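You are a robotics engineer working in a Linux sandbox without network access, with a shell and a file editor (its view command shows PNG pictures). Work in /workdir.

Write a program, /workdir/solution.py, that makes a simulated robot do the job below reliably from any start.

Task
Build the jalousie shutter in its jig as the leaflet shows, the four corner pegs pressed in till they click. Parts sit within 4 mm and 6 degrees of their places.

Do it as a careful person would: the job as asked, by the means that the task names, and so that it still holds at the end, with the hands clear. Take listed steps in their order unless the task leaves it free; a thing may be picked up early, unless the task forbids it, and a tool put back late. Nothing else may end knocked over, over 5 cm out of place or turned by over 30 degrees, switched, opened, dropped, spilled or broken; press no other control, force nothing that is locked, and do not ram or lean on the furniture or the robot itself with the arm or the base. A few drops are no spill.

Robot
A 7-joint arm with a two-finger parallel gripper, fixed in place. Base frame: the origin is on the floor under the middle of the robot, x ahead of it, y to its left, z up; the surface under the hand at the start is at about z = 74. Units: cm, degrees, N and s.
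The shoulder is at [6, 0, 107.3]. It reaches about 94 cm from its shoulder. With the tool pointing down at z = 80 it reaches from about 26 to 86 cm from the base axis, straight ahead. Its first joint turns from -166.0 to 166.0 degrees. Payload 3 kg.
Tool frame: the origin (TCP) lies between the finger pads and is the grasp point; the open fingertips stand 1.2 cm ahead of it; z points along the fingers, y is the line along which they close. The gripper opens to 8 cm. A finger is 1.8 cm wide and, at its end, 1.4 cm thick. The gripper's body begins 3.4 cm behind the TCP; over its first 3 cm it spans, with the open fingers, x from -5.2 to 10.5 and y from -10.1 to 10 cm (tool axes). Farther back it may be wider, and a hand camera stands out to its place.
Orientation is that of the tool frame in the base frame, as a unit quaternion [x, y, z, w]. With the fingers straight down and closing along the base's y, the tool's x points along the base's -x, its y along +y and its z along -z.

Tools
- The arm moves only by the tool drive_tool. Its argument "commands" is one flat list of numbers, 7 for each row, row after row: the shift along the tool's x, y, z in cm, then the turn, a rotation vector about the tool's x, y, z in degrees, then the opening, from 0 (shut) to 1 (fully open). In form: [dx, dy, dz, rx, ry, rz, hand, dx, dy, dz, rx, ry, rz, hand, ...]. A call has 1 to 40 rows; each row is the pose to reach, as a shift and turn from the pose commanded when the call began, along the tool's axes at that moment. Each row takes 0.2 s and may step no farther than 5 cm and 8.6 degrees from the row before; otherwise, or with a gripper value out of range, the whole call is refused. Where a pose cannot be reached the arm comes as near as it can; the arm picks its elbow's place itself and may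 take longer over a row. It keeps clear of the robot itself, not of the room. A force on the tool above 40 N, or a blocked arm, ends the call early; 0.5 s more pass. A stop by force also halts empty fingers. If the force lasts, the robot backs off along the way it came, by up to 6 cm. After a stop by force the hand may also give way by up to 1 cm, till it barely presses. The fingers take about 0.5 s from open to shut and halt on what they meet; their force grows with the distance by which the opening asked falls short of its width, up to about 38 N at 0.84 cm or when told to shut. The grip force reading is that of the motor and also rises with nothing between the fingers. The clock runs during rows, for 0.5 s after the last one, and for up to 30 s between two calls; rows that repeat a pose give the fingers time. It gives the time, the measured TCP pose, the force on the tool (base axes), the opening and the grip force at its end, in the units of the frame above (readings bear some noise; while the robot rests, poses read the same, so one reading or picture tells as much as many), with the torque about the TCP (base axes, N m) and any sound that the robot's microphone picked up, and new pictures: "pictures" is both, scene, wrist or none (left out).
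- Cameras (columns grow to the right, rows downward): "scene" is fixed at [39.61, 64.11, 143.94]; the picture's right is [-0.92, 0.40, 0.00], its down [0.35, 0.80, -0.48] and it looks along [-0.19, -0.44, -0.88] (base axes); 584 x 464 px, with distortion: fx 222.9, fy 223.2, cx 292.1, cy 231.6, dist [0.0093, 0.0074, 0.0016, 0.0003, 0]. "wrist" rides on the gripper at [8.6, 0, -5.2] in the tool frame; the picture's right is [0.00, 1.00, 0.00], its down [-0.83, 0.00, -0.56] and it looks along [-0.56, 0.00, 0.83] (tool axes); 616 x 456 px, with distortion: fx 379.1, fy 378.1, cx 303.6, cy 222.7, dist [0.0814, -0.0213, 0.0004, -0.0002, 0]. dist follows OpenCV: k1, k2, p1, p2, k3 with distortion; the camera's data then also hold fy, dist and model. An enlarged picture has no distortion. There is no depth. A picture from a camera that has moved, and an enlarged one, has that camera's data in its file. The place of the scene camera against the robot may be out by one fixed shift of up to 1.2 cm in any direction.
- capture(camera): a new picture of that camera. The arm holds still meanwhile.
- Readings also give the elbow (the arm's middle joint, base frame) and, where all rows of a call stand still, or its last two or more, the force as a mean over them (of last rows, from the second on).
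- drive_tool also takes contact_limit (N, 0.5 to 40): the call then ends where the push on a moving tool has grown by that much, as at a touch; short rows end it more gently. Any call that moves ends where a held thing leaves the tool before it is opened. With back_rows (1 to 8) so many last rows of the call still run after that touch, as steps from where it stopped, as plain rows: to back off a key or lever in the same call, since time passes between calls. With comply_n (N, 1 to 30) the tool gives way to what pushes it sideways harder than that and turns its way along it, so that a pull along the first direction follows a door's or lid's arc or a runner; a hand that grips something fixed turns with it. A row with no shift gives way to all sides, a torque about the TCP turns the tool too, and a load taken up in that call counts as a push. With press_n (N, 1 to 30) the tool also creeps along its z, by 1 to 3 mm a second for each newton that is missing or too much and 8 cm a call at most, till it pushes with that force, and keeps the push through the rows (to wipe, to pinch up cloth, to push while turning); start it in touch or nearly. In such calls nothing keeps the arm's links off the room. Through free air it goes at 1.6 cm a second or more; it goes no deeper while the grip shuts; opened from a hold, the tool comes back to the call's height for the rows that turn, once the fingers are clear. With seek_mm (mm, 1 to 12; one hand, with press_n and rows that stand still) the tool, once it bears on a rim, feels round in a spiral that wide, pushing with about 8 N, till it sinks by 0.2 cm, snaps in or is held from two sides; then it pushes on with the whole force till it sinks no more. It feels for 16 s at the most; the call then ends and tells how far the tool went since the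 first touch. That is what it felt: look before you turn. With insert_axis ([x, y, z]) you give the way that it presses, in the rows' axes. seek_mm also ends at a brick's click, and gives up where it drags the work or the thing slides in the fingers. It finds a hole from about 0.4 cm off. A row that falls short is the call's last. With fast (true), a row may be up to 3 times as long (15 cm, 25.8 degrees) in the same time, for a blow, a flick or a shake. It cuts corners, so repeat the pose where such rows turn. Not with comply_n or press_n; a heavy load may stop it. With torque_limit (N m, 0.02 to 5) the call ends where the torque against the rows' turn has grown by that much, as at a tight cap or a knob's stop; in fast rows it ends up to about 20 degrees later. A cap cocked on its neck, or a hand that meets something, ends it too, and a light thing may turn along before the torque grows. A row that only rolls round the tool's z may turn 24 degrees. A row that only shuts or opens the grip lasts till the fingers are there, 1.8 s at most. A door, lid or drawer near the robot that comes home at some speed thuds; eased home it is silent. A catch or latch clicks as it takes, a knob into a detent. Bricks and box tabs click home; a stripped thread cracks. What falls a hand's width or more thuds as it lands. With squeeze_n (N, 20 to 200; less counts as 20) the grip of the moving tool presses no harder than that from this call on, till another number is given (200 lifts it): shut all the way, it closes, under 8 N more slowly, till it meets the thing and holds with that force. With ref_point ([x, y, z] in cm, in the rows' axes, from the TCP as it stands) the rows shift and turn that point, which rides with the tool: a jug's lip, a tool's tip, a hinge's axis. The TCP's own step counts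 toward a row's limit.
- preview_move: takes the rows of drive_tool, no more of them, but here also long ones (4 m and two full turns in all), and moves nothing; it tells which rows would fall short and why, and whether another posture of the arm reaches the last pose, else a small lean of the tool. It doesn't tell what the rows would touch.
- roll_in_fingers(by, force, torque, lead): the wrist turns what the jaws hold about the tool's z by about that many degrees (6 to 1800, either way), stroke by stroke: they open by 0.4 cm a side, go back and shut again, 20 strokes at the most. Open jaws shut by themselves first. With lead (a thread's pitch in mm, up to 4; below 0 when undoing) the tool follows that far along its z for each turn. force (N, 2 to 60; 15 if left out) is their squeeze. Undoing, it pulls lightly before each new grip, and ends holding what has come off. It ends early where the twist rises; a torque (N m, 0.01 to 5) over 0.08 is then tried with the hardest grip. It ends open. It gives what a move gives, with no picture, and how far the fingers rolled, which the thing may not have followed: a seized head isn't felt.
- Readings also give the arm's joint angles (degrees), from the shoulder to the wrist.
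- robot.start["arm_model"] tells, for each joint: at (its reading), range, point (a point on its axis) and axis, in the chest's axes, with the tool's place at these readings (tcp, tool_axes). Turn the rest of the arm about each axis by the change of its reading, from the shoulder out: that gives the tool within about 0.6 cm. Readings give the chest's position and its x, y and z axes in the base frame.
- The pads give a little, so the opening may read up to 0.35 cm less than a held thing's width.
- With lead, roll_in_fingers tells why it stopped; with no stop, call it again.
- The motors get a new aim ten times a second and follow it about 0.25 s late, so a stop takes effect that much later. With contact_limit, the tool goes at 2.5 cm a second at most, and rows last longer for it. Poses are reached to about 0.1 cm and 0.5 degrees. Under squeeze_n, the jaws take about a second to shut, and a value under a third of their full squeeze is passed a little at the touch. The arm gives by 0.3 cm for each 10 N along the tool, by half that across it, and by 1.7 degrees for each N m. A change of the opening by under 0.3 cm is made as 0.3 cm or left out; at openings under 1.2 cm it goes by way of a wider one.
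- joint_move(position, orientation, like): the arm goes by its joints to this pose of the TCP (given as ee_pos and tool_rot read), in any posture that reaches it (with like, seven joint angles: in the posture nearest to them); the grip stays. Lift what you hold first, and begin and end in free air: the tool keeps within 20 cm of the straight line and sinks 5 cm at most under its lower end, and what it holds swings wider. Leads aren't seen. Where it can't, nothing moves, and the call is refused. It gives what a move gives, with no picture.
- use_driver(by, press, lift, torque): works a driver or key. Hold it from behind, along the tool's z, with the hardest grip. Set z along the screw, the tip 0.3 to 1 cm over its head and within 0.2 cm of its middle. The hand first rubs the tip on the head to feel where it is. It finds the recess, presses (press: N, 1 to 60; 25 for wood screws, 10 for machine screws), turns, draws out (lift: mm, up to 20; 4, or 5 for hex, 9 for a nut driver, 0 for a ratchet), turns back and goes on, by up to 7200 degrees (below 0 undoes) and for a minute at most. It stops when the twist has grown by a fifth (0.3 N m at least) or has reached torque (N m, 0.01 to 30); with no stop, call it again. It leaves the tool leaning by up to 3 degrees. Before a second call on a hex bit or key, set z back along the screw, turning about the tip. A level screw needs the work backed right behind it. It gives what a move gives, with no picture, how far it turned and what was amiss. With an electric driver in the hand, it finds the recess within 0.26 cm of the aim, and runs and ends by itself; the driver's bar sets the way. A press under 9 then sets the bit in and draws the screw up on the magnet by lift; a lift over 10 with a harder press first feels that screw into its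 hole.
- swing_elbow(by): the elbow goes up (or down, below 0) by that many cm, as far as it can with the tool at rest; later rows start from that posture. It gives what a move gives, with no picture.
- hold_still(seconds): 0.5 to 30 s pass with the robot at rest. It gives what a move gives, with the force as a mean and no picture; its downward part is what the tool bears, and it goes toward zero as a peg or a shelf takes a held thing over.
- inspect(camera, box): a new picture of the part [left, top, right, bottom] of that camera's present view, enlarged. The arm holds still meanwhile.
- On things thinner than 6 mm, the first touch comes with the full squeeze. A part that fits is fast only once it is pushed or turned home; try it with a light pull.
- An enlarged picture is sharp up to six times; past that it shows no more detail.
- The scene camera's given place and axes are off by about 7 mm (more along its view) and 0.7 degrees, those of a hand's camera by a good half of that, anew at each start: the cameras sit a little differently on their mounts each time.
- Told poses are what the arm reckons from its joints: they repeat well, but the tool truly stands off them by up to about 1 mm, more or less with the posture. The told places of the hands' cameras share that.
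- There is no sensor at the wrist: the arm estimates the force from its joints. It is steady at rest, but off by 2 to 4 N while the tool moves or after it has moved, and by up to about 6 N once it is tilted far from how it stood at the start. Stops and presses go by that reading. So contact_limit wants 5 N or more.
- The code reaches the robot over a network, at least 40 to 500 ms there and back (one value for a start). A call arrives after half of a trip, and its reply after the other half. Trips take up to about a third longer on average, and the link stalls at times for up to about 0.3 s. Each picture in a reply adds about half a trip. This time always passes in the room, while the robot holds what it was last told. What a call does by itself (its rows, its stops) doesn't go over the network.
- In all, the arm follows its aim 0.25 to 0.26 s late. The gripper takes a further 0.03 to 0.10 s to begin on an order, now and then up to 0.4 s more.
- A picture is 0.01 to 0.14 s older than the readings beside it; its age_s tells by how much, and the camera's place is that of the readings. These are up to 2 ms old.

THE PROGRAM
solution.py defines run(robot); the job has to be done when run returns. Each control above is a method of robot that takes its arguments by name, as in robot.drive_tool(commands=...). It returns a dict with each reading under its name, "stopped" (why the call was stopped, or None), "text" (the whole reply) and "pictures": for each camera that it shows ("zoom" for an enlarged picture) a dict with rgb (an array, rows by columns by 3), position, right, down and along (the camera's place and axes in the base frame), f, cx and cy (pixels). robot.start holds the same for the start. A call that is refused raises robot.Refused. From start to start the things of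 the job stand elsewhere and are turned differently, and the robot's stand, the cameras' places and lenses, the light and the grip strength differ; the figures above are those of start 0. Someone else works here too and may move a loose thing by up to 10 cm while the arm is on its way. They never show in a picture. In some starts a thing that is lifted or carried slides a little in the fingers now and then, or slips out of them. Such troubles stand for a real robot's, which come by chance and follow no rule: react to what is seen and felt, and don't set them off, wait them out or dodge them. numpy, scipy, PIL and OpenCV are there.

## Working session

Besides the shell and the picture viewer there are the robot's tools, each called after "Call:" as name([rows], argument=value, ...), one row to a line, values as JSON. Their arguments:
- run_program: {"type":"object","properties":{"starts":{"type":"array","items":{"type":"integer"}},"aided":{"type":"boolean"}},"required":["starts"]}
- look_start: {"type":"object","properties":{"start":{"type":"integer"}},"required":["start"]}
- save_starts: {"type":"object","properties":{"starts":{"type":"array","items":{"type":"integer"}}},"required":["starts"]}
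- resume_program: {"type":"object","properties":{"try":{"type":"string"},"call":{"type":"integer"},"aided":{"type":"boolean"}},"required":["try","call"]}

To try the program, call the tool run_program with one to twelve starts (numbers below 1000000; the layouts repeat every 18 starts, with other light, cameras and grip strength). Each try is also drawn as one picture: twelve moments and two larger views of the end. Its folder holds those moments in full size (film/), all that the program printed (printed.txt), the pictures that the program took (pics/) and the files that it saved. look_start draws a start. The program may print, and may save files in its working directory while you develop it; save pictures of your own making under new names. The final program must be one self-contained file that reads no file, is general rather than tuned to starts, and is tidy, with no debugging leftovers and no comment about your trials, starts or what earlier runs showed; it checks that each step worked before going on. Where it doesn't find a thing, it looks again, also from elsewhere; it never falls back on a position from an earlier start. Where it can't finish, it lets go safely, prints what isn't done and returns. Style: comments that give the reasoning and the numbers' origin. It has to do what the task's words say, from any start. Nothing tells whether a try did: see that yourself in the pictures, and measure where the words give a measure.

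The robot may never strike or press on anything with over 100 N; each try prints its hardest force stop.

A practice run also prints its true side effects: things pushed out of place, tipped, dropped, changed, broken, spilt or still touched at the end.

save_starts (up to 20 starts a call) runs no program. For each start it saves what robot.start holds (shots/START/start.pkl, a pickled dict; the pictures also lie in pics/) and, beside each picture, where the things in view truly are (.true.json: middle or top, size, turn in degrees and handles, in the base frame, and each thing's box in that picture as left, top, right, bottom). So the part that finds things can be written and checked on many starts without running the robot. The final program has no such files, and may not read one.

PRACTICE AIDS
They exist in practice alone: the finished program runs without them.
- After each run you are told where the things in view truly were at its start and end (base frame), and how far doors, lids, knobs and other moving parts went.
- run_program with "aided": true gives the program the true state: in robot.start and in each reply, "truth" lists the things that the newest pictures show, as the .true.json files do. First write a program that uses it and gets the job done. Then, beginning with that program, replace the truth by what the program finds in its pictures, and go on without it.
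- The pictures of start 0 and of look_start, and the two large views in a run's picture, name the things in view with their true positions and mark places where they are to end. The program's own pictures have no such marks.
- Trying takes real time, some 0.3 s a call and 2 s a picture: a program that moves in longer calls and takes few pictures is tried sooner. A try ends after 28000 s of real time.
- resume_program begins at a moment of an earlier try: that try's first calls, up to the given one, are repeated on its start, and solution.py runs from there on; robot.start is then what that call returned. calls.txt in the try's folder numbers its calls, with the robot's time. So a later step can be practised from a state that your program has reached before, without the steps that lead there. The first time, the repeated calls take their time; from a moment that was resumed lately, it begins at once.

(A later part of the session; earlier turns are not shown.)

View /workdir/v/a.png

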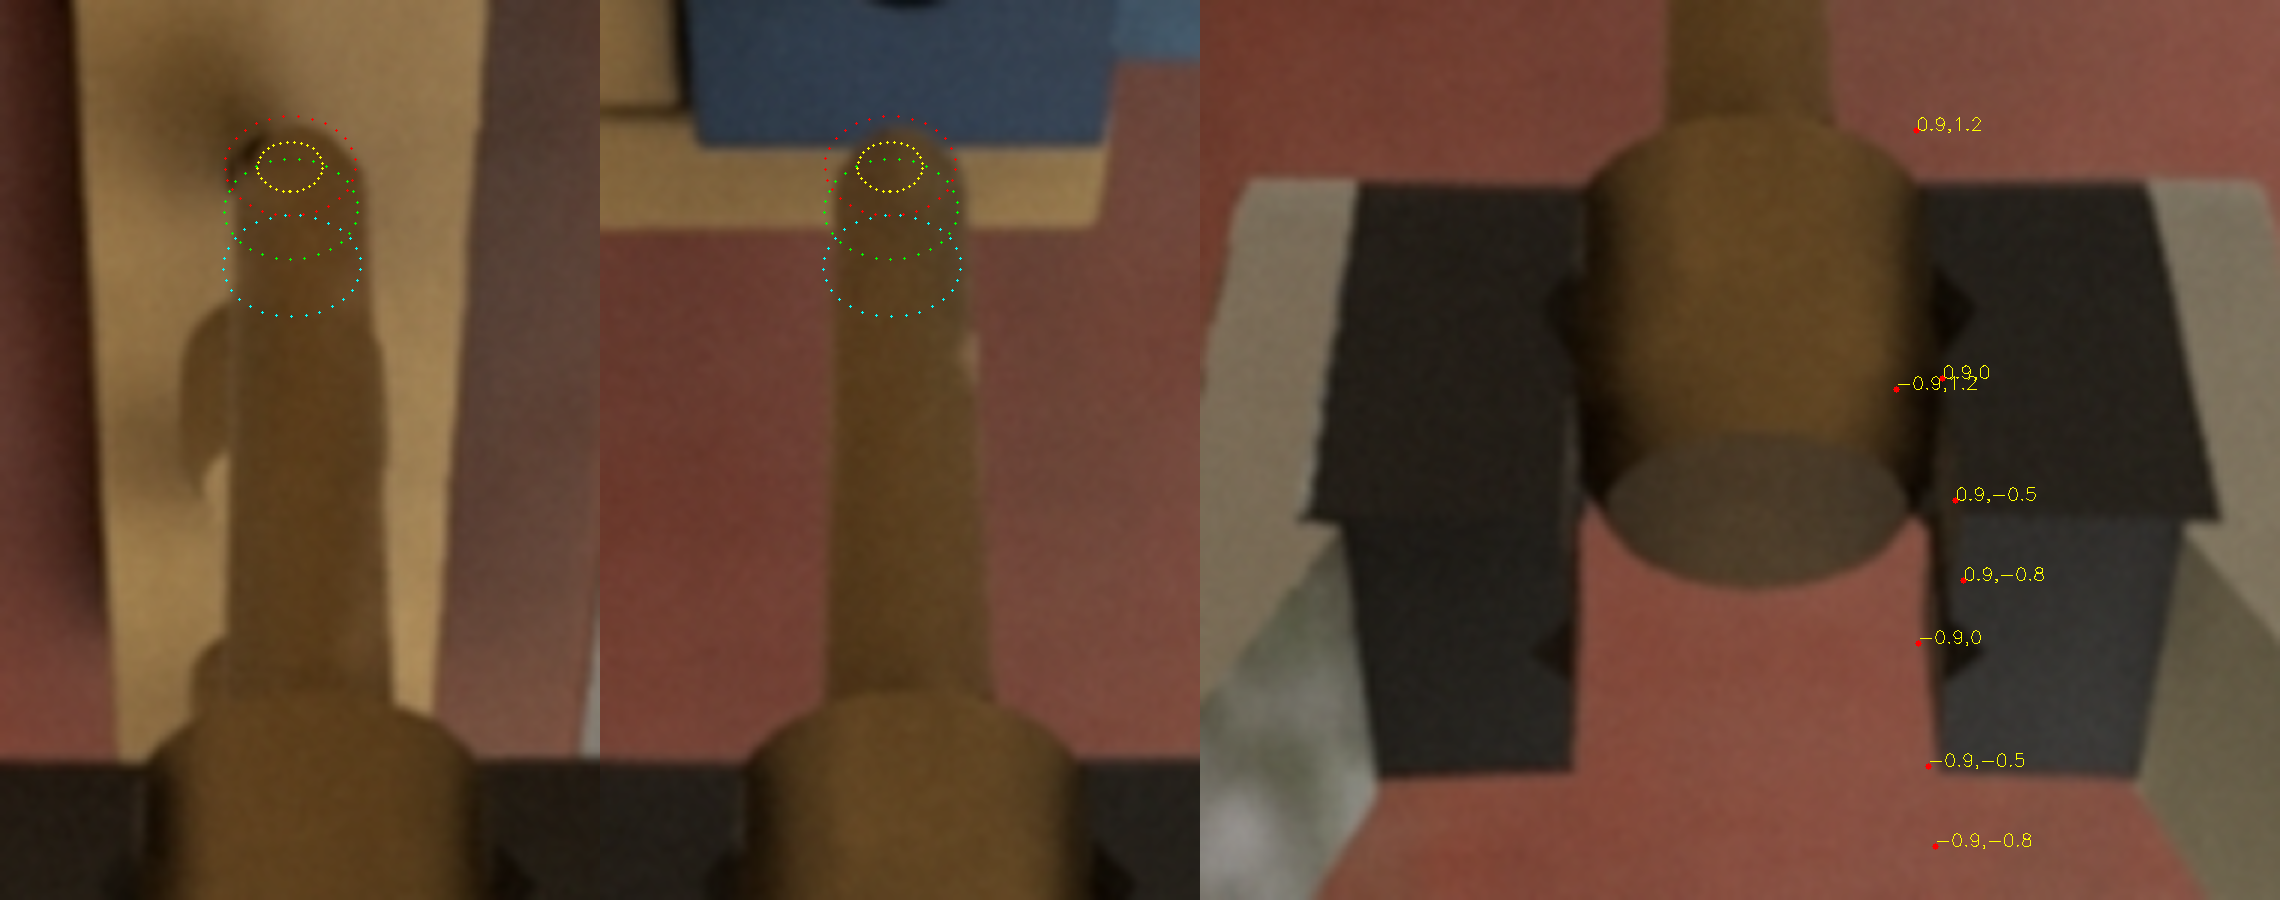

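```bash
cd /workdir && wc -l src/*.py dev/*.py && cat src/a_shapes.py
```

```text
  254 src/a_shapes.py
  341 src/b_vision.py
  154 src/c_arm.py
  120 src/d_job.py
  303 src/e_build.py
   16 dev/build.py
    6 dev/c1.py
   13 dev/c2.py
   13 dev/c3.py
   17 dev/c4.py
   92 dev/fit.py
   10 dev/g.py
   58 dev/hooks.py
   22 dev/lib.py
   14 dev/m1.py
   60 dev/m2.py
   20 dev/m3.py
   27 dev/m4.py
   16 dev/m5.py
   24 dev/m6.py
   18 dev/m7.py
   31 dev/mot0.py
   13 dev/t1.py
   10 dev/t2.py
    8 dev/t3.py
   33 dev/vis.py
 1693 total
"""Builds the jalousie shutter: rails, stiles, slats, cover strips, corner pegs.

Everything is found by laying wire models of the parts over the hand camera's pictures. The jig
leaves about 1 mm of play, so the camera's mount is calibrated on the jig first, and before each
placing the held part and the jig are measured in one and the same picture.

Units are cm, degrees and N. Poses are 4 x 4 matrices. The jig's frame has its origin in the middle
of the plate's top, x along the long side to the robot's right and y away from the robot. A part's
frame has its origin in the part's middle, x along it and z up.
"""
import itertools

import cv2
import numpy as np
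from numpy.linalg import inv, norm
from scipy.optimize import least_squares
from scipy.spatial.transform import Rotation


# ---------------------------------------------------------------------------------------------
# Poses
# ---------------------------------------------------------------------------------------------

def shift(x=0.0, y=0.0, z=0.0):
    pose = np.eye(4)
    pose[:3, 3] = x, y, z
    return pose


def turn(x=0.0, y=0.0, z=0.0):
    pose = np.eye(4)
    pose[:3, :3] = Rotation.from_rotvec([x, y, z], degrees=True).as_matrix()
    return pose


def from_six(six):
    return shift(*six[:3]) @ turn(*six[3:])


def offset(origin, pose):
    """Shift and rotation vector that lead from origin to pose, along origin's axes."""
    step = inv(origin) @ pose
    return np.r_[step[:3, 3], Rotation.from_matrix(step[:3, :3]).as_rotvec(degrees=True)]


def apply(pose, points):
    return np.asarray(points, float) @ pose[:3, :3].T + pose[:3, 3]


def bearing(vector):
    return np.degrees(np.arctan2(vector[1], vector[0]))


def wrap(angle, low=-180.0):
    return (angle - low) % 360 + low


def raised(pose, by):
    return shift(z=by) @ pose


def at_height(pose, z):
    return raised(pose, z - pose[2, 3])


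def box_distance(points, boxes):
    """Distance of each point from the nearest of the boxes [[low, high], ...]; below 0 inside."""
    beyond = np.maximum(boxes[:, 0] - points[:, None], points[:, None] - boxes[:, 1])
    return (norm(np.maximum(beyond, 0), axis=2) + np.minimum(beyond.max(2), 0)).min(1)


def behind(points, eye, boxes, margin):
    """Which points the boxes, grown by margin, hide from the eye."""
    ray = (eye - points)[:, None] + 1e-9
    near = (boxes[:, 0] - margin - points[:, None]) / ray
    far = (boxes[:, 1] + margin - points[:, None]) / ray
    enter, leave = np.minimum(near, far).max(2), np.maximum(near, far).min(2)
    return ((leave > np.maximum(enter, 0)) & (enter < 1)).any(1)


# ---------------------------------------------------------------------------------------------
# The kit. Its measures were taken from close pictures of the parts.
# ---------------------------------------------------------------------------------------------

PLATE = 1.0                      # thickness of the jig's plate
FRAME = 3.8                      # height of rails and stiles; their half laps are half of it
POST = 4.2                       # the corner posts stand 0.4 over the frame and hold the strips too
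HOLE_X, HOLE_Y = 15.3, 8.6       # peg holes, which are also the middle lines of rails and stiles
HOLE_RADIUS = 0.45
SLOT_LEAN = 40.0                 # the leaflet shows the slats leaning to the right, to +x
SLOT_WIDTH = 0.68
SLOTS = -10.8 + 2.7 * np.arange(9)       # x of each slot's middle line at the height SLOT_LEVEL
SLOT_LEVEL = 2.05                        # there a seated slat has its middle
RACK_PITCH, PEG_PITCH = 2.4, 4.0
SAMPLE = 0.1                     # spacing of the points on a wire model's edges
X, Y, Z = np.eye(3)


def box(x, y, z):
    return np.sort(np.array([x, y, z], float).T, axis=0)


def centred(size):
    return np.array([-np.array(size) / 2, np.array(size) / 2])


def line(start, end, normal, other=None, smooth=False):
    """Samples of an edge, as rows of point, tangent, the normals of its two faces and a flag.

    A smooth edge is a facet's border on a round thing: it only shows as the outline.
    """
    start, end = np.array(start, float), np.array(end, float)
    length = norm(end - start)
    count = max(1, round(length / SAMPLE))
    points = start + (np.arange(count)[:, None] + 0.5) / count * (end - start)
    rest = np.r_[(end - start) / length, normal, normal if other is None else other, smooth]
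    return np.hstack([points, np.tile(rest, (count, 1))])


def box_edges(boxes, rounding=0.0):
    """The convex edges of the solid that the boxes make up; rounded ones seem to lie a bit inward."""
    rows = []
    for (low, high), axis, a, b in itertools.product(boxes, range(3), (-1, 1), (-1, 1)):
        along, first, second = np.roll(np.eye(3), -axis, axis=0)
        first, second = a * first, b * second
        middle, half = (low + high) / 2, (high - low) / 2
        corner = middle + (first + second) * half
        edge = line(corner - along * half, corner + along * half, first, second)
        for side in (first - second, second - first):
            edge = edge[box_distance(edge[:, :3] + 0.01 * side, boxes) > 0]
        edge[:, :3] -= rounding * (first + second)
        rows.append(edge)
    return np.vstack(rows)


def ring(centre, radius, face, flank=None, smooth=False):
    """A level circle between two faces whose normals are given as (outward, upward)."""
    rows = []
    for angle in np.linspace(0, 2 * np.pi, round(2 * np.pi * radius / SAMPLE), endpoint=False):
        out = np.cos(angle) * X + np.sin(angle) * Y
        normals = [n[0] * out + n[1] * Z for n in (face, flank or face)]
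        rows.append(np.r_[centre + radius * out, np.cross(Z, out), *normals, smooth])
    return np.array(rows)


def cylinder(radius, low, high, count=36):
    rows = []
    for angle in np.arange(count) * 2 * np.pi / count:
        before, out, after = (np.cos(a) * X + np.sin(a) * Y
                              for a in angle + np.array([-1, 0, 1]) * np.pi / count)
        rows.append(line(radius * out + low * Z, radius * out + high * Z, before, after, True))
    return np.vstack(rows)


def holes(x, low, high):
    return np.vstack([ring(np.array([end * x, 0, z]), HOLE_RADIUS, (0, up))
                      for end in (-1, 1) for z, up in ((low, -1), (high, 1))])


class Shape:
    """A wire model: edge samples, boxes for what it hides or blocks, points that show its colour."""

    def __init__(self, name, colour, boxes, edges, core):
        self.name, self.colour = name, colour
        self.boxes, self.edges, self.core = np.array(boxes), edges, np.array(core, float)
        self.size = self.boxes[:, 1].max(0) - self.boxes[:, 0].min(0)


def along_x(half, y=(0.0,), z=0.0):
    return [(x, across, z) for x in np.linspace(-half, half, 9) for across in y]


def rail_shape():
    boxes = np.array([box((-10, 10), (-1.7, 1.7), (-1.9, 0)), box((-7.15, 7.15), (-1.7, 1.7), (0, 1.9))])
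    edges = np.vstack([box_edges(boxes), holes(HOLE_Y, -1.9, 0)])
    return Shape('rail', 'blue', boxes, edges, along_x(7.0, (-1.0, 1.0), -0.5))


def stile_shape(side):
    """A stile whose slots open to side * y and lean to +x; side 0 leaves the slots out."""
    boxes = np.array([box((-17, 17), (-1.4, 1.4), (0, 1.9)), box((-13.57, 13.57), (-1.4, 1.4), (-1.9, 0))])
    edges = np.vstack([box_edges(boxes), holes(HOLE_X, 0, 1.9)])
    if side:
        # A slot is 0.9 deep. Its mouth runs from 0.75 to 2.0 past the slot's middle, and the
        # overhanging lip stands at 0.88, 0.1 under the top.
        mouth = ((edges[:, None, 0] - SLOTS > 0.7) & (edges[:, None, 0] - SLOTS < 2.05)).any(1)
        edges = edges[~(mouth & (side * edges[:, 1] > 1.3) & (edges[:, 2] > 1.8))]
        lips = [line((x + 0.88, side * 0.6, 1.8), (x + 0.88, side * 1.3, 1.8), Z) for x in SLOTS]
        backs = [line((x + 0.95, side * 0.5, 1.9), (x + 1.65, side * 0.5, 1.9), Z) for x in SLOTS]
        edges = np.vstack([edges, *lips, *backs])
    return Shape('stile', 'blue', boxes, edges, along_x(14.0, (-0.6, 0.6), 1.2))


def strip_shape():
    boxes = np.array([centred((34, 2.8, 1.0))])
    edges = np.vstack([box_edges(boxes), holes(HOLE_X, -0.5, 0.5)])
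    return Shape('cover strip', 'blue', boxes, edges, along_x(14.0, (-0.6, 0.6)))


def slat_shape():
    boxes = np.array([centred((15.8, 0.6, 3.8))])
    edges = box_edges(boxes, 0.012)
    edges[abs(edges[:, 3]) < 0.5, 12] = 1        # rounded by 1 mm, the short edges are only crisp as outlines
    return Shape('slat', 'white', boxes, edges, along_x(7.0, z=1.2))


def peg_shape():
    # The shank is 0.8 by 4.4, the head 1.6 by 1.4, chamfered to 1.2 at its top.
    boxes = [box((-0.35, 0.35), (-0.35, 0.35), (-2.9, 1.5)), box((-0.7, 0.7), (-0.7, 0.7), (1.5, 2.9))]
    edges = np.vstack([cylinder(0.8, 1.55, 2.55), cylinder(0.4, -2.5, 1.5),
                       ring(2.9 * Z, 0.6, (0, 1), (0.83, 0.55)),
                       ring(2.6 * Z, 0.8, (0.83, 0.55), (1, 0), True),
                       ring(1.5 * Z, 0.8, (1, 0), (0, -1))])
    return Shape('peg', 'wood', boxes, edges, [(0, 0, z) for z in (-2, -1, 0, 1, 1.7, 2.1, 2.5)])


def jig_shape():
    boxes = [box((-18.4, 18.4), (-11.4, 11.4), (-PLATE, 0))]
    for end in (-1, 1):
        boxes.append(box((end * 12.9, end * 13.5), (-3, 3), (0, 0.3)))
        for side in (-1, 1):
            boxes.append(box((end * 17.1, end * 18.3), (side * 7.1, side * 11.3), (0, POST)))
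            boxes.append(box((end * 14.1, end * 17.1), (side * 10.1, side * 11.3), (0, POST)))
    boxes = np.array(boxes)
    return Shape('jig', 'wood', boxes, box_edges(boxes, 0.025), along_x(16.0, (-9.0, 0.0, 9.0)))


RAIL, STRIP, SLAT, PEG, JIG = rail_shape(), strip_shape(), slat_shape(), peg_shape(), jig_shape()
STILES = {side: stile_shape(side) for side in (-1, 0, 1)}
# The holders, with their origins on the table. Slats stand on the rack's floor, 0.8 up, between
# teeth; pegs stand 0.4 up in their block.
RACK_BOXES = np.array([box((-5.0, 5.0), (-11.1, 11.1), (0, 1.85))])
BLOCK_BOXES = np.array([box((-7.7, 7.7), (-1.7, 1.7), (0, 2.6))])
RACK_SEATS = [shift(0, RACK_PITCH * (i - 4), 0.8 + 1.9) for i in range(9)]
BLOCK_SEATS = [shift(PEG_PITCH * (i - 1.5), 0, 0.4 + 2.9) for i in range(4)]


class Thing:
    def __init__(self, shape, pose):
        self.shape, self.pose = shape, pose


def holder_shape(part, seats):
    """A holder with parts in these seats. The rack shows by its slats, the block by itself too."""
    name, boxes = ('rack', RACK_BOXES) if part is SLAT else ('block', BLOCK_BOXES)
    edges = np.vstack([part.edges + np.r_[seat[:3, 3], np.zeros(10)] for seat in seats])
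    solids = np.vstack([boxes] + [part.boxes + seat[:3, 3] for seat in seats])
    if part is SLAT:
        edges, core = edges[edges[:, 2] > 3.0], np.vstack([apply(s, part.core[::2]) for s in seats])
    else:
        edges, core = np.vstack([edges[edges[:, 2] > 2.7], box_edges(boxes)]), along_x(6.8, (-0.8, 0.8), 2)
    return Shape(name, part.colour, solids, edges, core)
```

```bash
cd /workdir && cat src/b_vision.py
```

```text
# ---------------------------------------------------------------------------------------------
# Vision
# ---------------------------------------------------------------------------------------------

def finger_boxes(opening):
    """Pads and the flared backs of both fingers, in the tool's frame."""
    inner = opening / 2
    return np.array([box((-0.9, 0.9), (side * (inner + a), side * (inner + b)), z)
                     for side in (-1, 1)
                     for a, b, z in ((0, 1.4, (-0.8, 1.2)), (0.8, 2.0, (-1.6, -0.8)), (1.3, 2.6, (-3.4, -1.6)))])


class View:
    """A picture with its camera's pose; tool and opening tell where the fingers were."""

    BINS = 8

    def __init__(self, picture, mount=None):
        self.rgb = np.asarray(picture['rgb'], np.uint8)
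        self.told = shift(*picture['position'])
        axes = np.column_stack([picture['right'], picture['down'], picture['along']])
        self.told[:3, :3] = Rotation.from_matrix(axes).as_matrix()
        self.pose = self.told if mount is None else self.told @ mount
        self.focal = np.array([picture['f'], picture.get('fy', picture['f'])], float)
        self.centre = np.array([picture['cx'], picture['cy']], float)
        self.dist = np.array(picture.get('dist', np.zeros(5)), float)
        self.tool, self.opening = None, 0.0
        self.smooth = cv2.GaussianBlur(self.rgb.astype(np.float32), (0, 0), 0.7)
        # The table's hue is 10 to 18 degrees, the wood's 34 to 41, the paint's 205 to 222.
        hue, saturation, value = cv2.split(cv2.cvtColor(self.smooth / 255, cv2.COLOR_RGB2HSV))
        self.colours = {'blue': (hue > 180) & (hue < 260) & (saturation > 0.12),
                        'wood': (hue > 25) & (hue < 55) & (saturation > 0.3),
                        'white': (saturation < np.where((hue > 25) & (hue < 70), 0.47, 0.3)) & (value > 0.1)}
        self.distances, self.threshold = self.edge_maps()

    def edge_maps(self):
        """For each of 8 edge directions, every pixel's distance from the nearest such edge."""
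        image = cv2.GaussianBlur(self.smooth, (0, 0), 0.6)
        dx, dy = cv2.Sobel(image, cv2.CV_32F, 1, 0), cv2.Sobel(image, cv2.CV_32F, 0, 1)
        channel = (dx * dx + dy * dy).argmax(2)[..., None]
        dx, dy = (np.take_along_axis(d, channel, 2)[..., 0] for d in (dx, dy))
        grain = float(np.median(np.hypot(dx, dy)))
        low = max(10.0, 2.5 * grain)
        edges = cv2.Canny((8 * dx).astype(np.int16), (8 * dy).astype(np.int16), 8 * low, 14 * low,
                          L2gradient=True) > 0
        direction = (np.arctan2(dy, dx) / np.pi + 0.5) * self.BINS
        maps = []
        for k in range(self.BINS):
            alike = abs((direction - k + self.BINS / 2) % self.BINS - self.BINS / 2) < 1.0
            maps.append(cv2.distanceTransform((~(edges & alike)).astype(np.uint8), cv2.DIST_L2, 3))
        return np.array(maps), low / 4

    def pixels(self, points):
        """Pixels of points given in the camera's frame, and whether they lie in the picture."""
        depth = np.maximum(points[..., 2], 1e-3)
        x, y = np.clip(points[..., 0] / depth, -1.6, 1.6), np.clip(points[..., 1] / depth, -1.6, 1.6)
        k1, k2, p1, p2, k3 = self.dist
        r2 = x * x + y * y
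        gain = 1 + r2 * (k1 + r2 * (k2 + r2 * k3))
        u = self.centre[0] + self.focal[0] * (x * gain + 2 * p1 * x * y + p2 * (r2 + 2 * x * x))
        v = self.centre[1] + self.focal[1] * (y * gain + p1 * (r2 + 2 * y * y) + 2 * p2 * x * y)
        rows, columns = self.rgb.shape[:2]
        inside = (depth > 1) & (r2 < 2.5) & (u > 3) & (u < columns - 4) & (v > 3) & (v < rows - 4)
        return np.stack([u, v], -1), inside

    def project(self, points):
        return self.pixels(apply(inv(self.pose), points))

    def coloured(self, points, colour):
        """Which points show this colour, and which lie in the picture at all."""
        uv, inside = self.project(points)
        uv = (uv * inside[..., None] + 0.5).astype(int)
        return self.colours[colour][uv[..., 1], uv[..., 0]] & inside, inside

    def hidden(self, points, things):
        """Which points the fingers or these things hide."""
        screens = [(thing.pose, thing.shape.boxes, -0.06) for thing in things]
        if self.tool is not None:
            screens.append((self.tool, finger_boxes(self.opening), 0.12))
        hidden = np.zeros(len(points), bool)
        for pose, boxes, margin in screens:
            back = inv(pose)
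            hidden |= behind(apply(back, points), apply(back, self.pose[:3, 3]), boxes, margin)
        return hidden

    def visible(self, shape, pose, others):
        """The shape's edge samples that this view should show, about 4 pixels apart or more."""
        edges = shape.edges[facing(shape.edges, apply(inv(pose), self.pose[:3, 3])[None])[0]]
        uv, inside = self.project(apply(pose, edges[:, :3]))
        lengths = norm(self.project(apply(pose, edges[:, :3] + SAMPLE * edges[:, 3:6]))[0] - uv, axis=1)
        edges = edges[np.diff(np.floor(np.cumsum(inside * np.minimum(lengths / 4, 1)) + 0.5), prepend=0) > 0]
        return edges[~self.hidden(apply(pose, edges[:, :3]), [Thing(shape, pose), *others])]

    def agreement(self, edges, poses, slack):
        """For each pose, the share of the edge samples with a like edge within about slack cm.

        Samples outside the picture count as half a miss, so that a thing mostly in view wins.
        """
        scores = []
        for start in range(0, len(poses), 2000):
            local = (inv(self.pose) @ poses[start:start + 2000]).astype(np.float32)
            axes, origins = local[:, :3, :3].transpose(0, 2, 1), local[:, None, :3, 3]
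            points = edges[:, :3].astype(np.float32) @ axes + origins
            tangents = edges[:, 3:6].astype(np.float32) @ axes
            shown = facing(edges, -(origins @ local[:, :3, :3])[:, 0])
            uv, inside = self.pixels(points)
            uv = (uv * inside[..., None] + 0.5).astype(int)
            way = tangents[..., :2] * points[..., 2:] - points[..., :2] * tangents[..., 2:]
            bins = np.rint(np.arctan2(way[..., 1], way[..., 0]) / np.pi * self.BINS).astype(int) % self.BINS
            reach = 1.0 + slack * self.focal[0] / np.maximum(points[..., 2], 1)
            hits = np.exp(-0.5 * (self.distances[bins, uv[..., 1], uv[..., 0]] / reach) ** 2)
            scores.append((hits * (shown & inside)).sum(1) / ((shown * (0.5 + 0.5 * inside)).sum(1) + 1))
        return np.concatenate(scores)

    def match(self, edges, pose, slack):
        """Looks across each edge sample for the picture's edge, up to slack cm and 2 pixels away.

        Gives the samples in the camera's frame, the gradient of their offset from the edge, that
        offset in pixels, whether there is an edge at all, and the pixels to a cm.
        """
        local = inv(self.pose) @ pose
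        points = apply(local, edges[:, :3])
        uv = self.pixels(points)[0]
        slopes = np.stack([self.pixels(points + 1e-3 * axis)[0] - uv for axis in np.eye(3)], 2) / 1e-3
        along = np.einsum('nij,nj->ni', slopes, edges[:, 3:6] @ local[:3, :3].T)
        along /= norm(along, axis=1, keepdims=True) + 1e-9
        across = along[:, ::-1] * (1, -1)
        scale = self.focal[0] / points[:, 2]
        reach = np.minimum(2.0 + slack * scale, 30.0)
        steps = np.arange(-np.ceil(reach.max()) - 2, np.ceil(reach.max()) + 2.1, 0.5)
        profile = 0
        for aside in (-1.5, 0, 1.5):
            grid = (uv[:, None] + steps[:, None] * across[:, None] + aside * along[:, None]).astype(np.float32)
            profile += cv2.remap(self.smooth, grid[..., 0], grid[..., 1], cv2.INTER_LINEAR,
                                 borderMode=cv2.BORDER_REPLICATE) / 3
        slope = norm(profile[:, 2:] - profile[:, :-2], axis=2)
        before, here, after, steps = slope[:, :-2], slope[:, 1:-1], slope[:, 2:], steps[2:-2]
        peaks = (here >= before) & (here > after) & (here > self.threshold) & (abs(steps) <= reach[:, None])
        # The root keeps a strong edge nearby from stealing a faint one that is right on the spot.
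        merit = peaks * np.sqrt(here) * np.exp(-(steps / reach[:, None]) ** 2)
        best = np.arange(len(uv)), merit.argmax(1)
        bend = np.minimum(before[best] - 2 * here[best] + after[best], -1e-6)
        misses = steps[best[1]] + 0.25 * np.clip((before[best] - after[best]) / bend, -1, 1)
        return points, np.einsum('ni,nij->nj', across, slopes), misses, peaks[best], scale


def facing(edges, eyes):
    """For each eye (in the shape's frame), which edge samples face it."""
    first, second = (eyes @ edges[:, k:k + 3].T > (edges[:, :3] * edges[:, k:k + 3]).sum(1) for k in (6, 9))
    return np.where(edges[:, 12] > 0, first ^ second, first | second)


def thinned(edges, count):
    """About count samples. Those across the shape are kept best: few of them fix it lengthwise."""
    lengthwise = abs(edges[:, 3]) > 0.99
    return np.vstack([group[np.unique(np.linspace(0, len(group) - 1, min(len(group), count // 2)).astype(int))]
                      for group in (edges[lengthwise], edges[~lengthwise])])


def normal_equations(view, edges, pose, slack):
    """Robust least squares terms for a step of the shape's pose (first six) and the camera's."""
    points, gradient, misses, found, scale = view.match(edges, pose, slack)
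    own = gradient @ (inv(view.pose) @ pose)[:3, :3]
    jacobian = np.hstack([own, np.radians(np.cross(edges[:, :3], own)),
                          -gradient, -np.radians(np.cross(points, gradient))])
    # An edge is good to half a pixel and the model to 0.2 mm. Neighbouring samples err alike,
    # so each counts as a tenth of a measurement.
    noise = np.hypot(0.5, 0.02 * scale)
    weights = 0.1 * found / noise ** 2 / (1 + (misses / (noise + 0.4 * slack * scale)) ** 2) ** 2
    return jacobian.T @ (weights[:, None] * jacobian), jacobian.T @ (weights * misses)


def refine(views, shape, pose, spread, others=(), slacks=(0.3, 0.2, 0.1, 0.05, 0.02, 0.0), prior=None):
    """Fits the pose to the pictures' edges; spread tells how far it may be off prior, per axis."""
    prior = pose if prior is None else prior
    stiffness = 1 / np.maximum(spread, 1e-4) ** 2
    for slack in slacks:
        matrix, vector = np.diag(stiffness), stiffness * offset(pose, prior)
        for view in views:
            edges = view.visible(shape, pose, others)
            if len(edges):
                terms = normal_equations(view, edges, pose, slack)
                matrix, vector = matrix + terms[0][:6, :6], vector + terms[1][:6]
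        pose = pose @ from_six(np.linalg.solve(matrix, vector))
    return pose


def quality(view, shape, pose, others=()):
    """How well the view bears out the shape at this pose, 0 to 1, by its edges and its colour."""
    edges = view.visible(shape, pose, others)
    if len(edges) < 15:
        return 0.0
    _, _, misses, found, scale = view.match(edges, pose, 0.03)
    good = found & (abs(misses) < 0.9 + 0.03 * scale)
    # Edges along and across count apart, or a long part would pass anywhere along its line.
    lengthwise = abs(edges[:, 3]) > 0.99
    shares = [good[group].mean() for group in (lengthwise, ~lengthwise) if group.sum() >= 6]
    core = apply(pose, shape.core)
    right, inside = view.coloured(core, shape.colour)
    shown = inside & ~view.hidden(core, others)
    colour = (right[shown].sum() + 1) / (shown.sum() + 1)
    return float(np.prod(shares) ** (1 / len(shares)) * min(1.0, colour / 0.8))


def shown(view, shape, pose, others):
    """The share of the shape that the view has in plain sight."""
    core = apply(pose, shape.core)
    return (view.project(core)[1] & ~view.hidden(core, others)).mean()


def overlaps(thing, others):
    core = apply(thing.pose, thing.shape.core)
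    return any(box_distance(apply(inv(other.pose), core), other.shape.boxes).min() < 0 for other in others)


def best_nearby(view, shape, pose, ranges, slack, others=()):
    """Tries the pose shifted and turned over a grid; ranges holds the values for each of six axes."""
    edges = view.visible(shape, pose, others)
    if len(edges) < 10:
        return pose
    steps = np.array(list(itertools.product(*ranges)), float)
    poses = np.tile(np.eye(4), (len(steps), 1, 1))
    poses[:, :3, 3] = steps[:, :3]
    poses[:, :3, :3] = Rotation.from_rotvec(steps[:, 3:], degrees=True).as_matrix()
    poses = pose @ poses
    # Of equal fits the one nearest to the given pose wins.
    strain = norm(steps / (abs(steps).max(0) + 1e-9), axis=1)
    return poses[(view.agreement(thinned(edges, 200), poses, slack) - 0.02 * strain).argmax()]


def span(half, step):
    count = int(round(half / step))
    return np.arange(-count, count + 1) * step


def level_spread(pose, flat=0.5, height=0.05, yaw=2.0):
    """Spread for a thing that rests on a level surface, along its own axes."""
    upright = abs(pose[2, :3]) > 0.7
    return np.r_[np.where(upright, height, flat), np.where(upright, yaw, 0.03)]


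def search(view, shape, rest, centre, radius, step=0.4, turns=180, others=(), count=6):
    """Finds the shape within radius of centre, at any yaw; rest gives its height and attitude.

    Gives [(quality, pose)], the best first. Places are sifted by colour, then ranked by their
    edges, and the best few are fitted properly.
    """
    line_steps = span(radius, step)
    spots = np.stack(np.meshgrid(line_steps, line_steps, [0.0]), -1).reshape(-1, 3)
    spots = spots[norm(spots, axis=1) <= radius] + (centre[0], centre[1], 0)
    spots = spots[view.project(spots + rest[:3, 3])[1]]
    core = shape.core[np.random.default_rng(0).permutation(len(shape.core))]
    # A step of yaw moves the shape's ends by about one step of the grid.
    yaw_step = min(12.0, np.degrees(1.3 * step / (shape.size.max() / 2)))
    poses = []
    for yaw in np.arange(0, turns, yaw_step):
        pose, left, wrong = turn(z=yaw) @ rest, spots, np.zeros(len(spots))
        for seen, point in enumerate(apply(pose, core)):
            right, inside = view.coloured(left + point, shape.colour)
            wrong = wrong + (inside & ~right) + 0.3 * ~inside
            keep = wrong <= 1.0 + 0.2 * seen
            left, wrong = left[keep], wrong[keep]
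        batch = np.tile(pose, (len(left), 1, 1))
        batch[:, :3, 3] += left
        poses.append(batch)
    poses = np.concatenate(poses)
    if not len(poses):
        return []
    upward = shape.edges[~behind(shape.edges[:, :3], 60 * rest[2, :3], shape.boxes, -0.06)]
    for samples, keep in ((50, 4000), (260, 600)):
        poses = poses[np.argsort(-view.agreement(thinned(upward, samples), poses, 0.45 * step))[:keep]]
    found = []
    while len(poses) and len(found) < count:
        pose = refine([view], shape, poses[0], level_spread(poses[0], 1.0, 0.15, 4.0), others,
                      np.array([1.0, 0.8, 0.5, 0.25, 0.1, 0.0]) * step)
        found.append((quality(view, shape, pose, others), pose))
        apart = norm(poses[:, :3, 3] - poses[0, :3, 3], axis=1) > 3 * step
        poses = poses[apart | (np.einsum('nij,ij->n', poses[:, :3, :3], poses[0, :3, :3]) < 2.97)]
    return sorted(found, key=lambda item: -item[0])


def register(view, fixed, others=(), slacks=(0.2, 0.1, 0.05, 0.02, 0.0), doubt=1.0):
    """Moves the view's camera till the fixed things lie where it shows them.

    The arm's own reckoning is off by up to 1 mm and 0.2 degrees, which changes with its posture.
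    Gives the transform from true poses to the ones that the arm has to be told there.
    """
    reckoned = view.pose
    stiffness = 1 / (doubt * np.array([0.1, 0.1, 0.1, 0.2, 0.2, 0.2])) ** 2
    shown = [view.visible(thing.shape, thing.pose, [t for t in (*fixed, *others) if t is not thing])
             for thing in fixed]
    for slack in slacks:
        matrix, vector = np.diag(stiffness), stiffness * offset(view.pose, reckoned)
        for thing, edges in zip(fixed, shown):
            if len(edges):
                terms = normal_equations(view, edges, thing.pose, slack)
                matrix, vector = matrix + terms[0][6:, 6:], vector + terms[1][6:]
        view.pose = view.pose @ from_six(np.linalg.solve(matrix, vector))
    view.tool = view.pose @ inv(reckoned) @ view.tool
    return reckoned @ inv(view.pose)


def calibrate(views, jig):
    """Fits the hand camera's mount and the jig's pose to views of the jig from all sides."""
    for view in views:
        register(view, [jig], slacks=(1.0, 0.7, 0.5, 0.3, 0.2, 0.1, 0.05, 0.0, 0.0), doubt=5.0)

    def misfit(six):
        mount, moved = from_six(six[:6]), jig.pose @ from_six(six[6:]) @ inv(jig.pose)
        misses = [offset(view.told @ mount, moved @ view.pose) / np.repeat([0.05, 0.12], 3) for view in views]
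        # The mount is off by about 4 mm and 0.4 degrees, and the table is level.
        tilt = (moved @ jig.pose)[2, :2] / np.radians(0.1)
        return np.r_[np.ravel(misses), six[:6] / 0.4, tilt]

    six = least_squares(misfit, np.zeros(12), loss='soft_l1', f_scale=2.0).x
    dbg('calib', six, '\n', misfit(six)[:-8].reshape(-1, 6))  #DBG
    return from_six(six[:6]), jig.pose @ from_six(six[6:])


def slotted(stile, views):
    """The stile with its slots put in, turned so that they lean to its +x; None if it's unclear.

    The row of mouths lies off the stile's middle. Of the four spots 12.2 from the middle, at
    either end and on either side, only one has a mouth; the others are plain.
    """
    spots = list(itertools.product((1, -1), (1, -1)))
    roughness = np.zeros(4)
    for view in views:
        patches = [view.project(apply(stile.pose, [[(end * x, side * y, 1.9) for x in np.arange(11.2, 13.1, 0.1)]
                                                   for y in (0.8, 0.95, 1.1)])) for end, side in spots]
        if all(inside.all() for _, inside in patches):
            for k, (uv, _) in enumerate(patches):
                shades = cv2.remap(view.smooth, uv.astype(np.float32), None, cv2.INTER_LINEAR).mean((0, 2))
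                roughness[k] += shades.std() / shades.mean()
    dbg('rough', roughness * 100)  #DBG
    if roughness.max() <= 1.8 * np.sort(roughness)[-2]:
        return None
    end, side = spots[roughness.argmax()]
    return Thing(STILES[end * side], stile.pose @ turn(z=90 - 90 * end))
```

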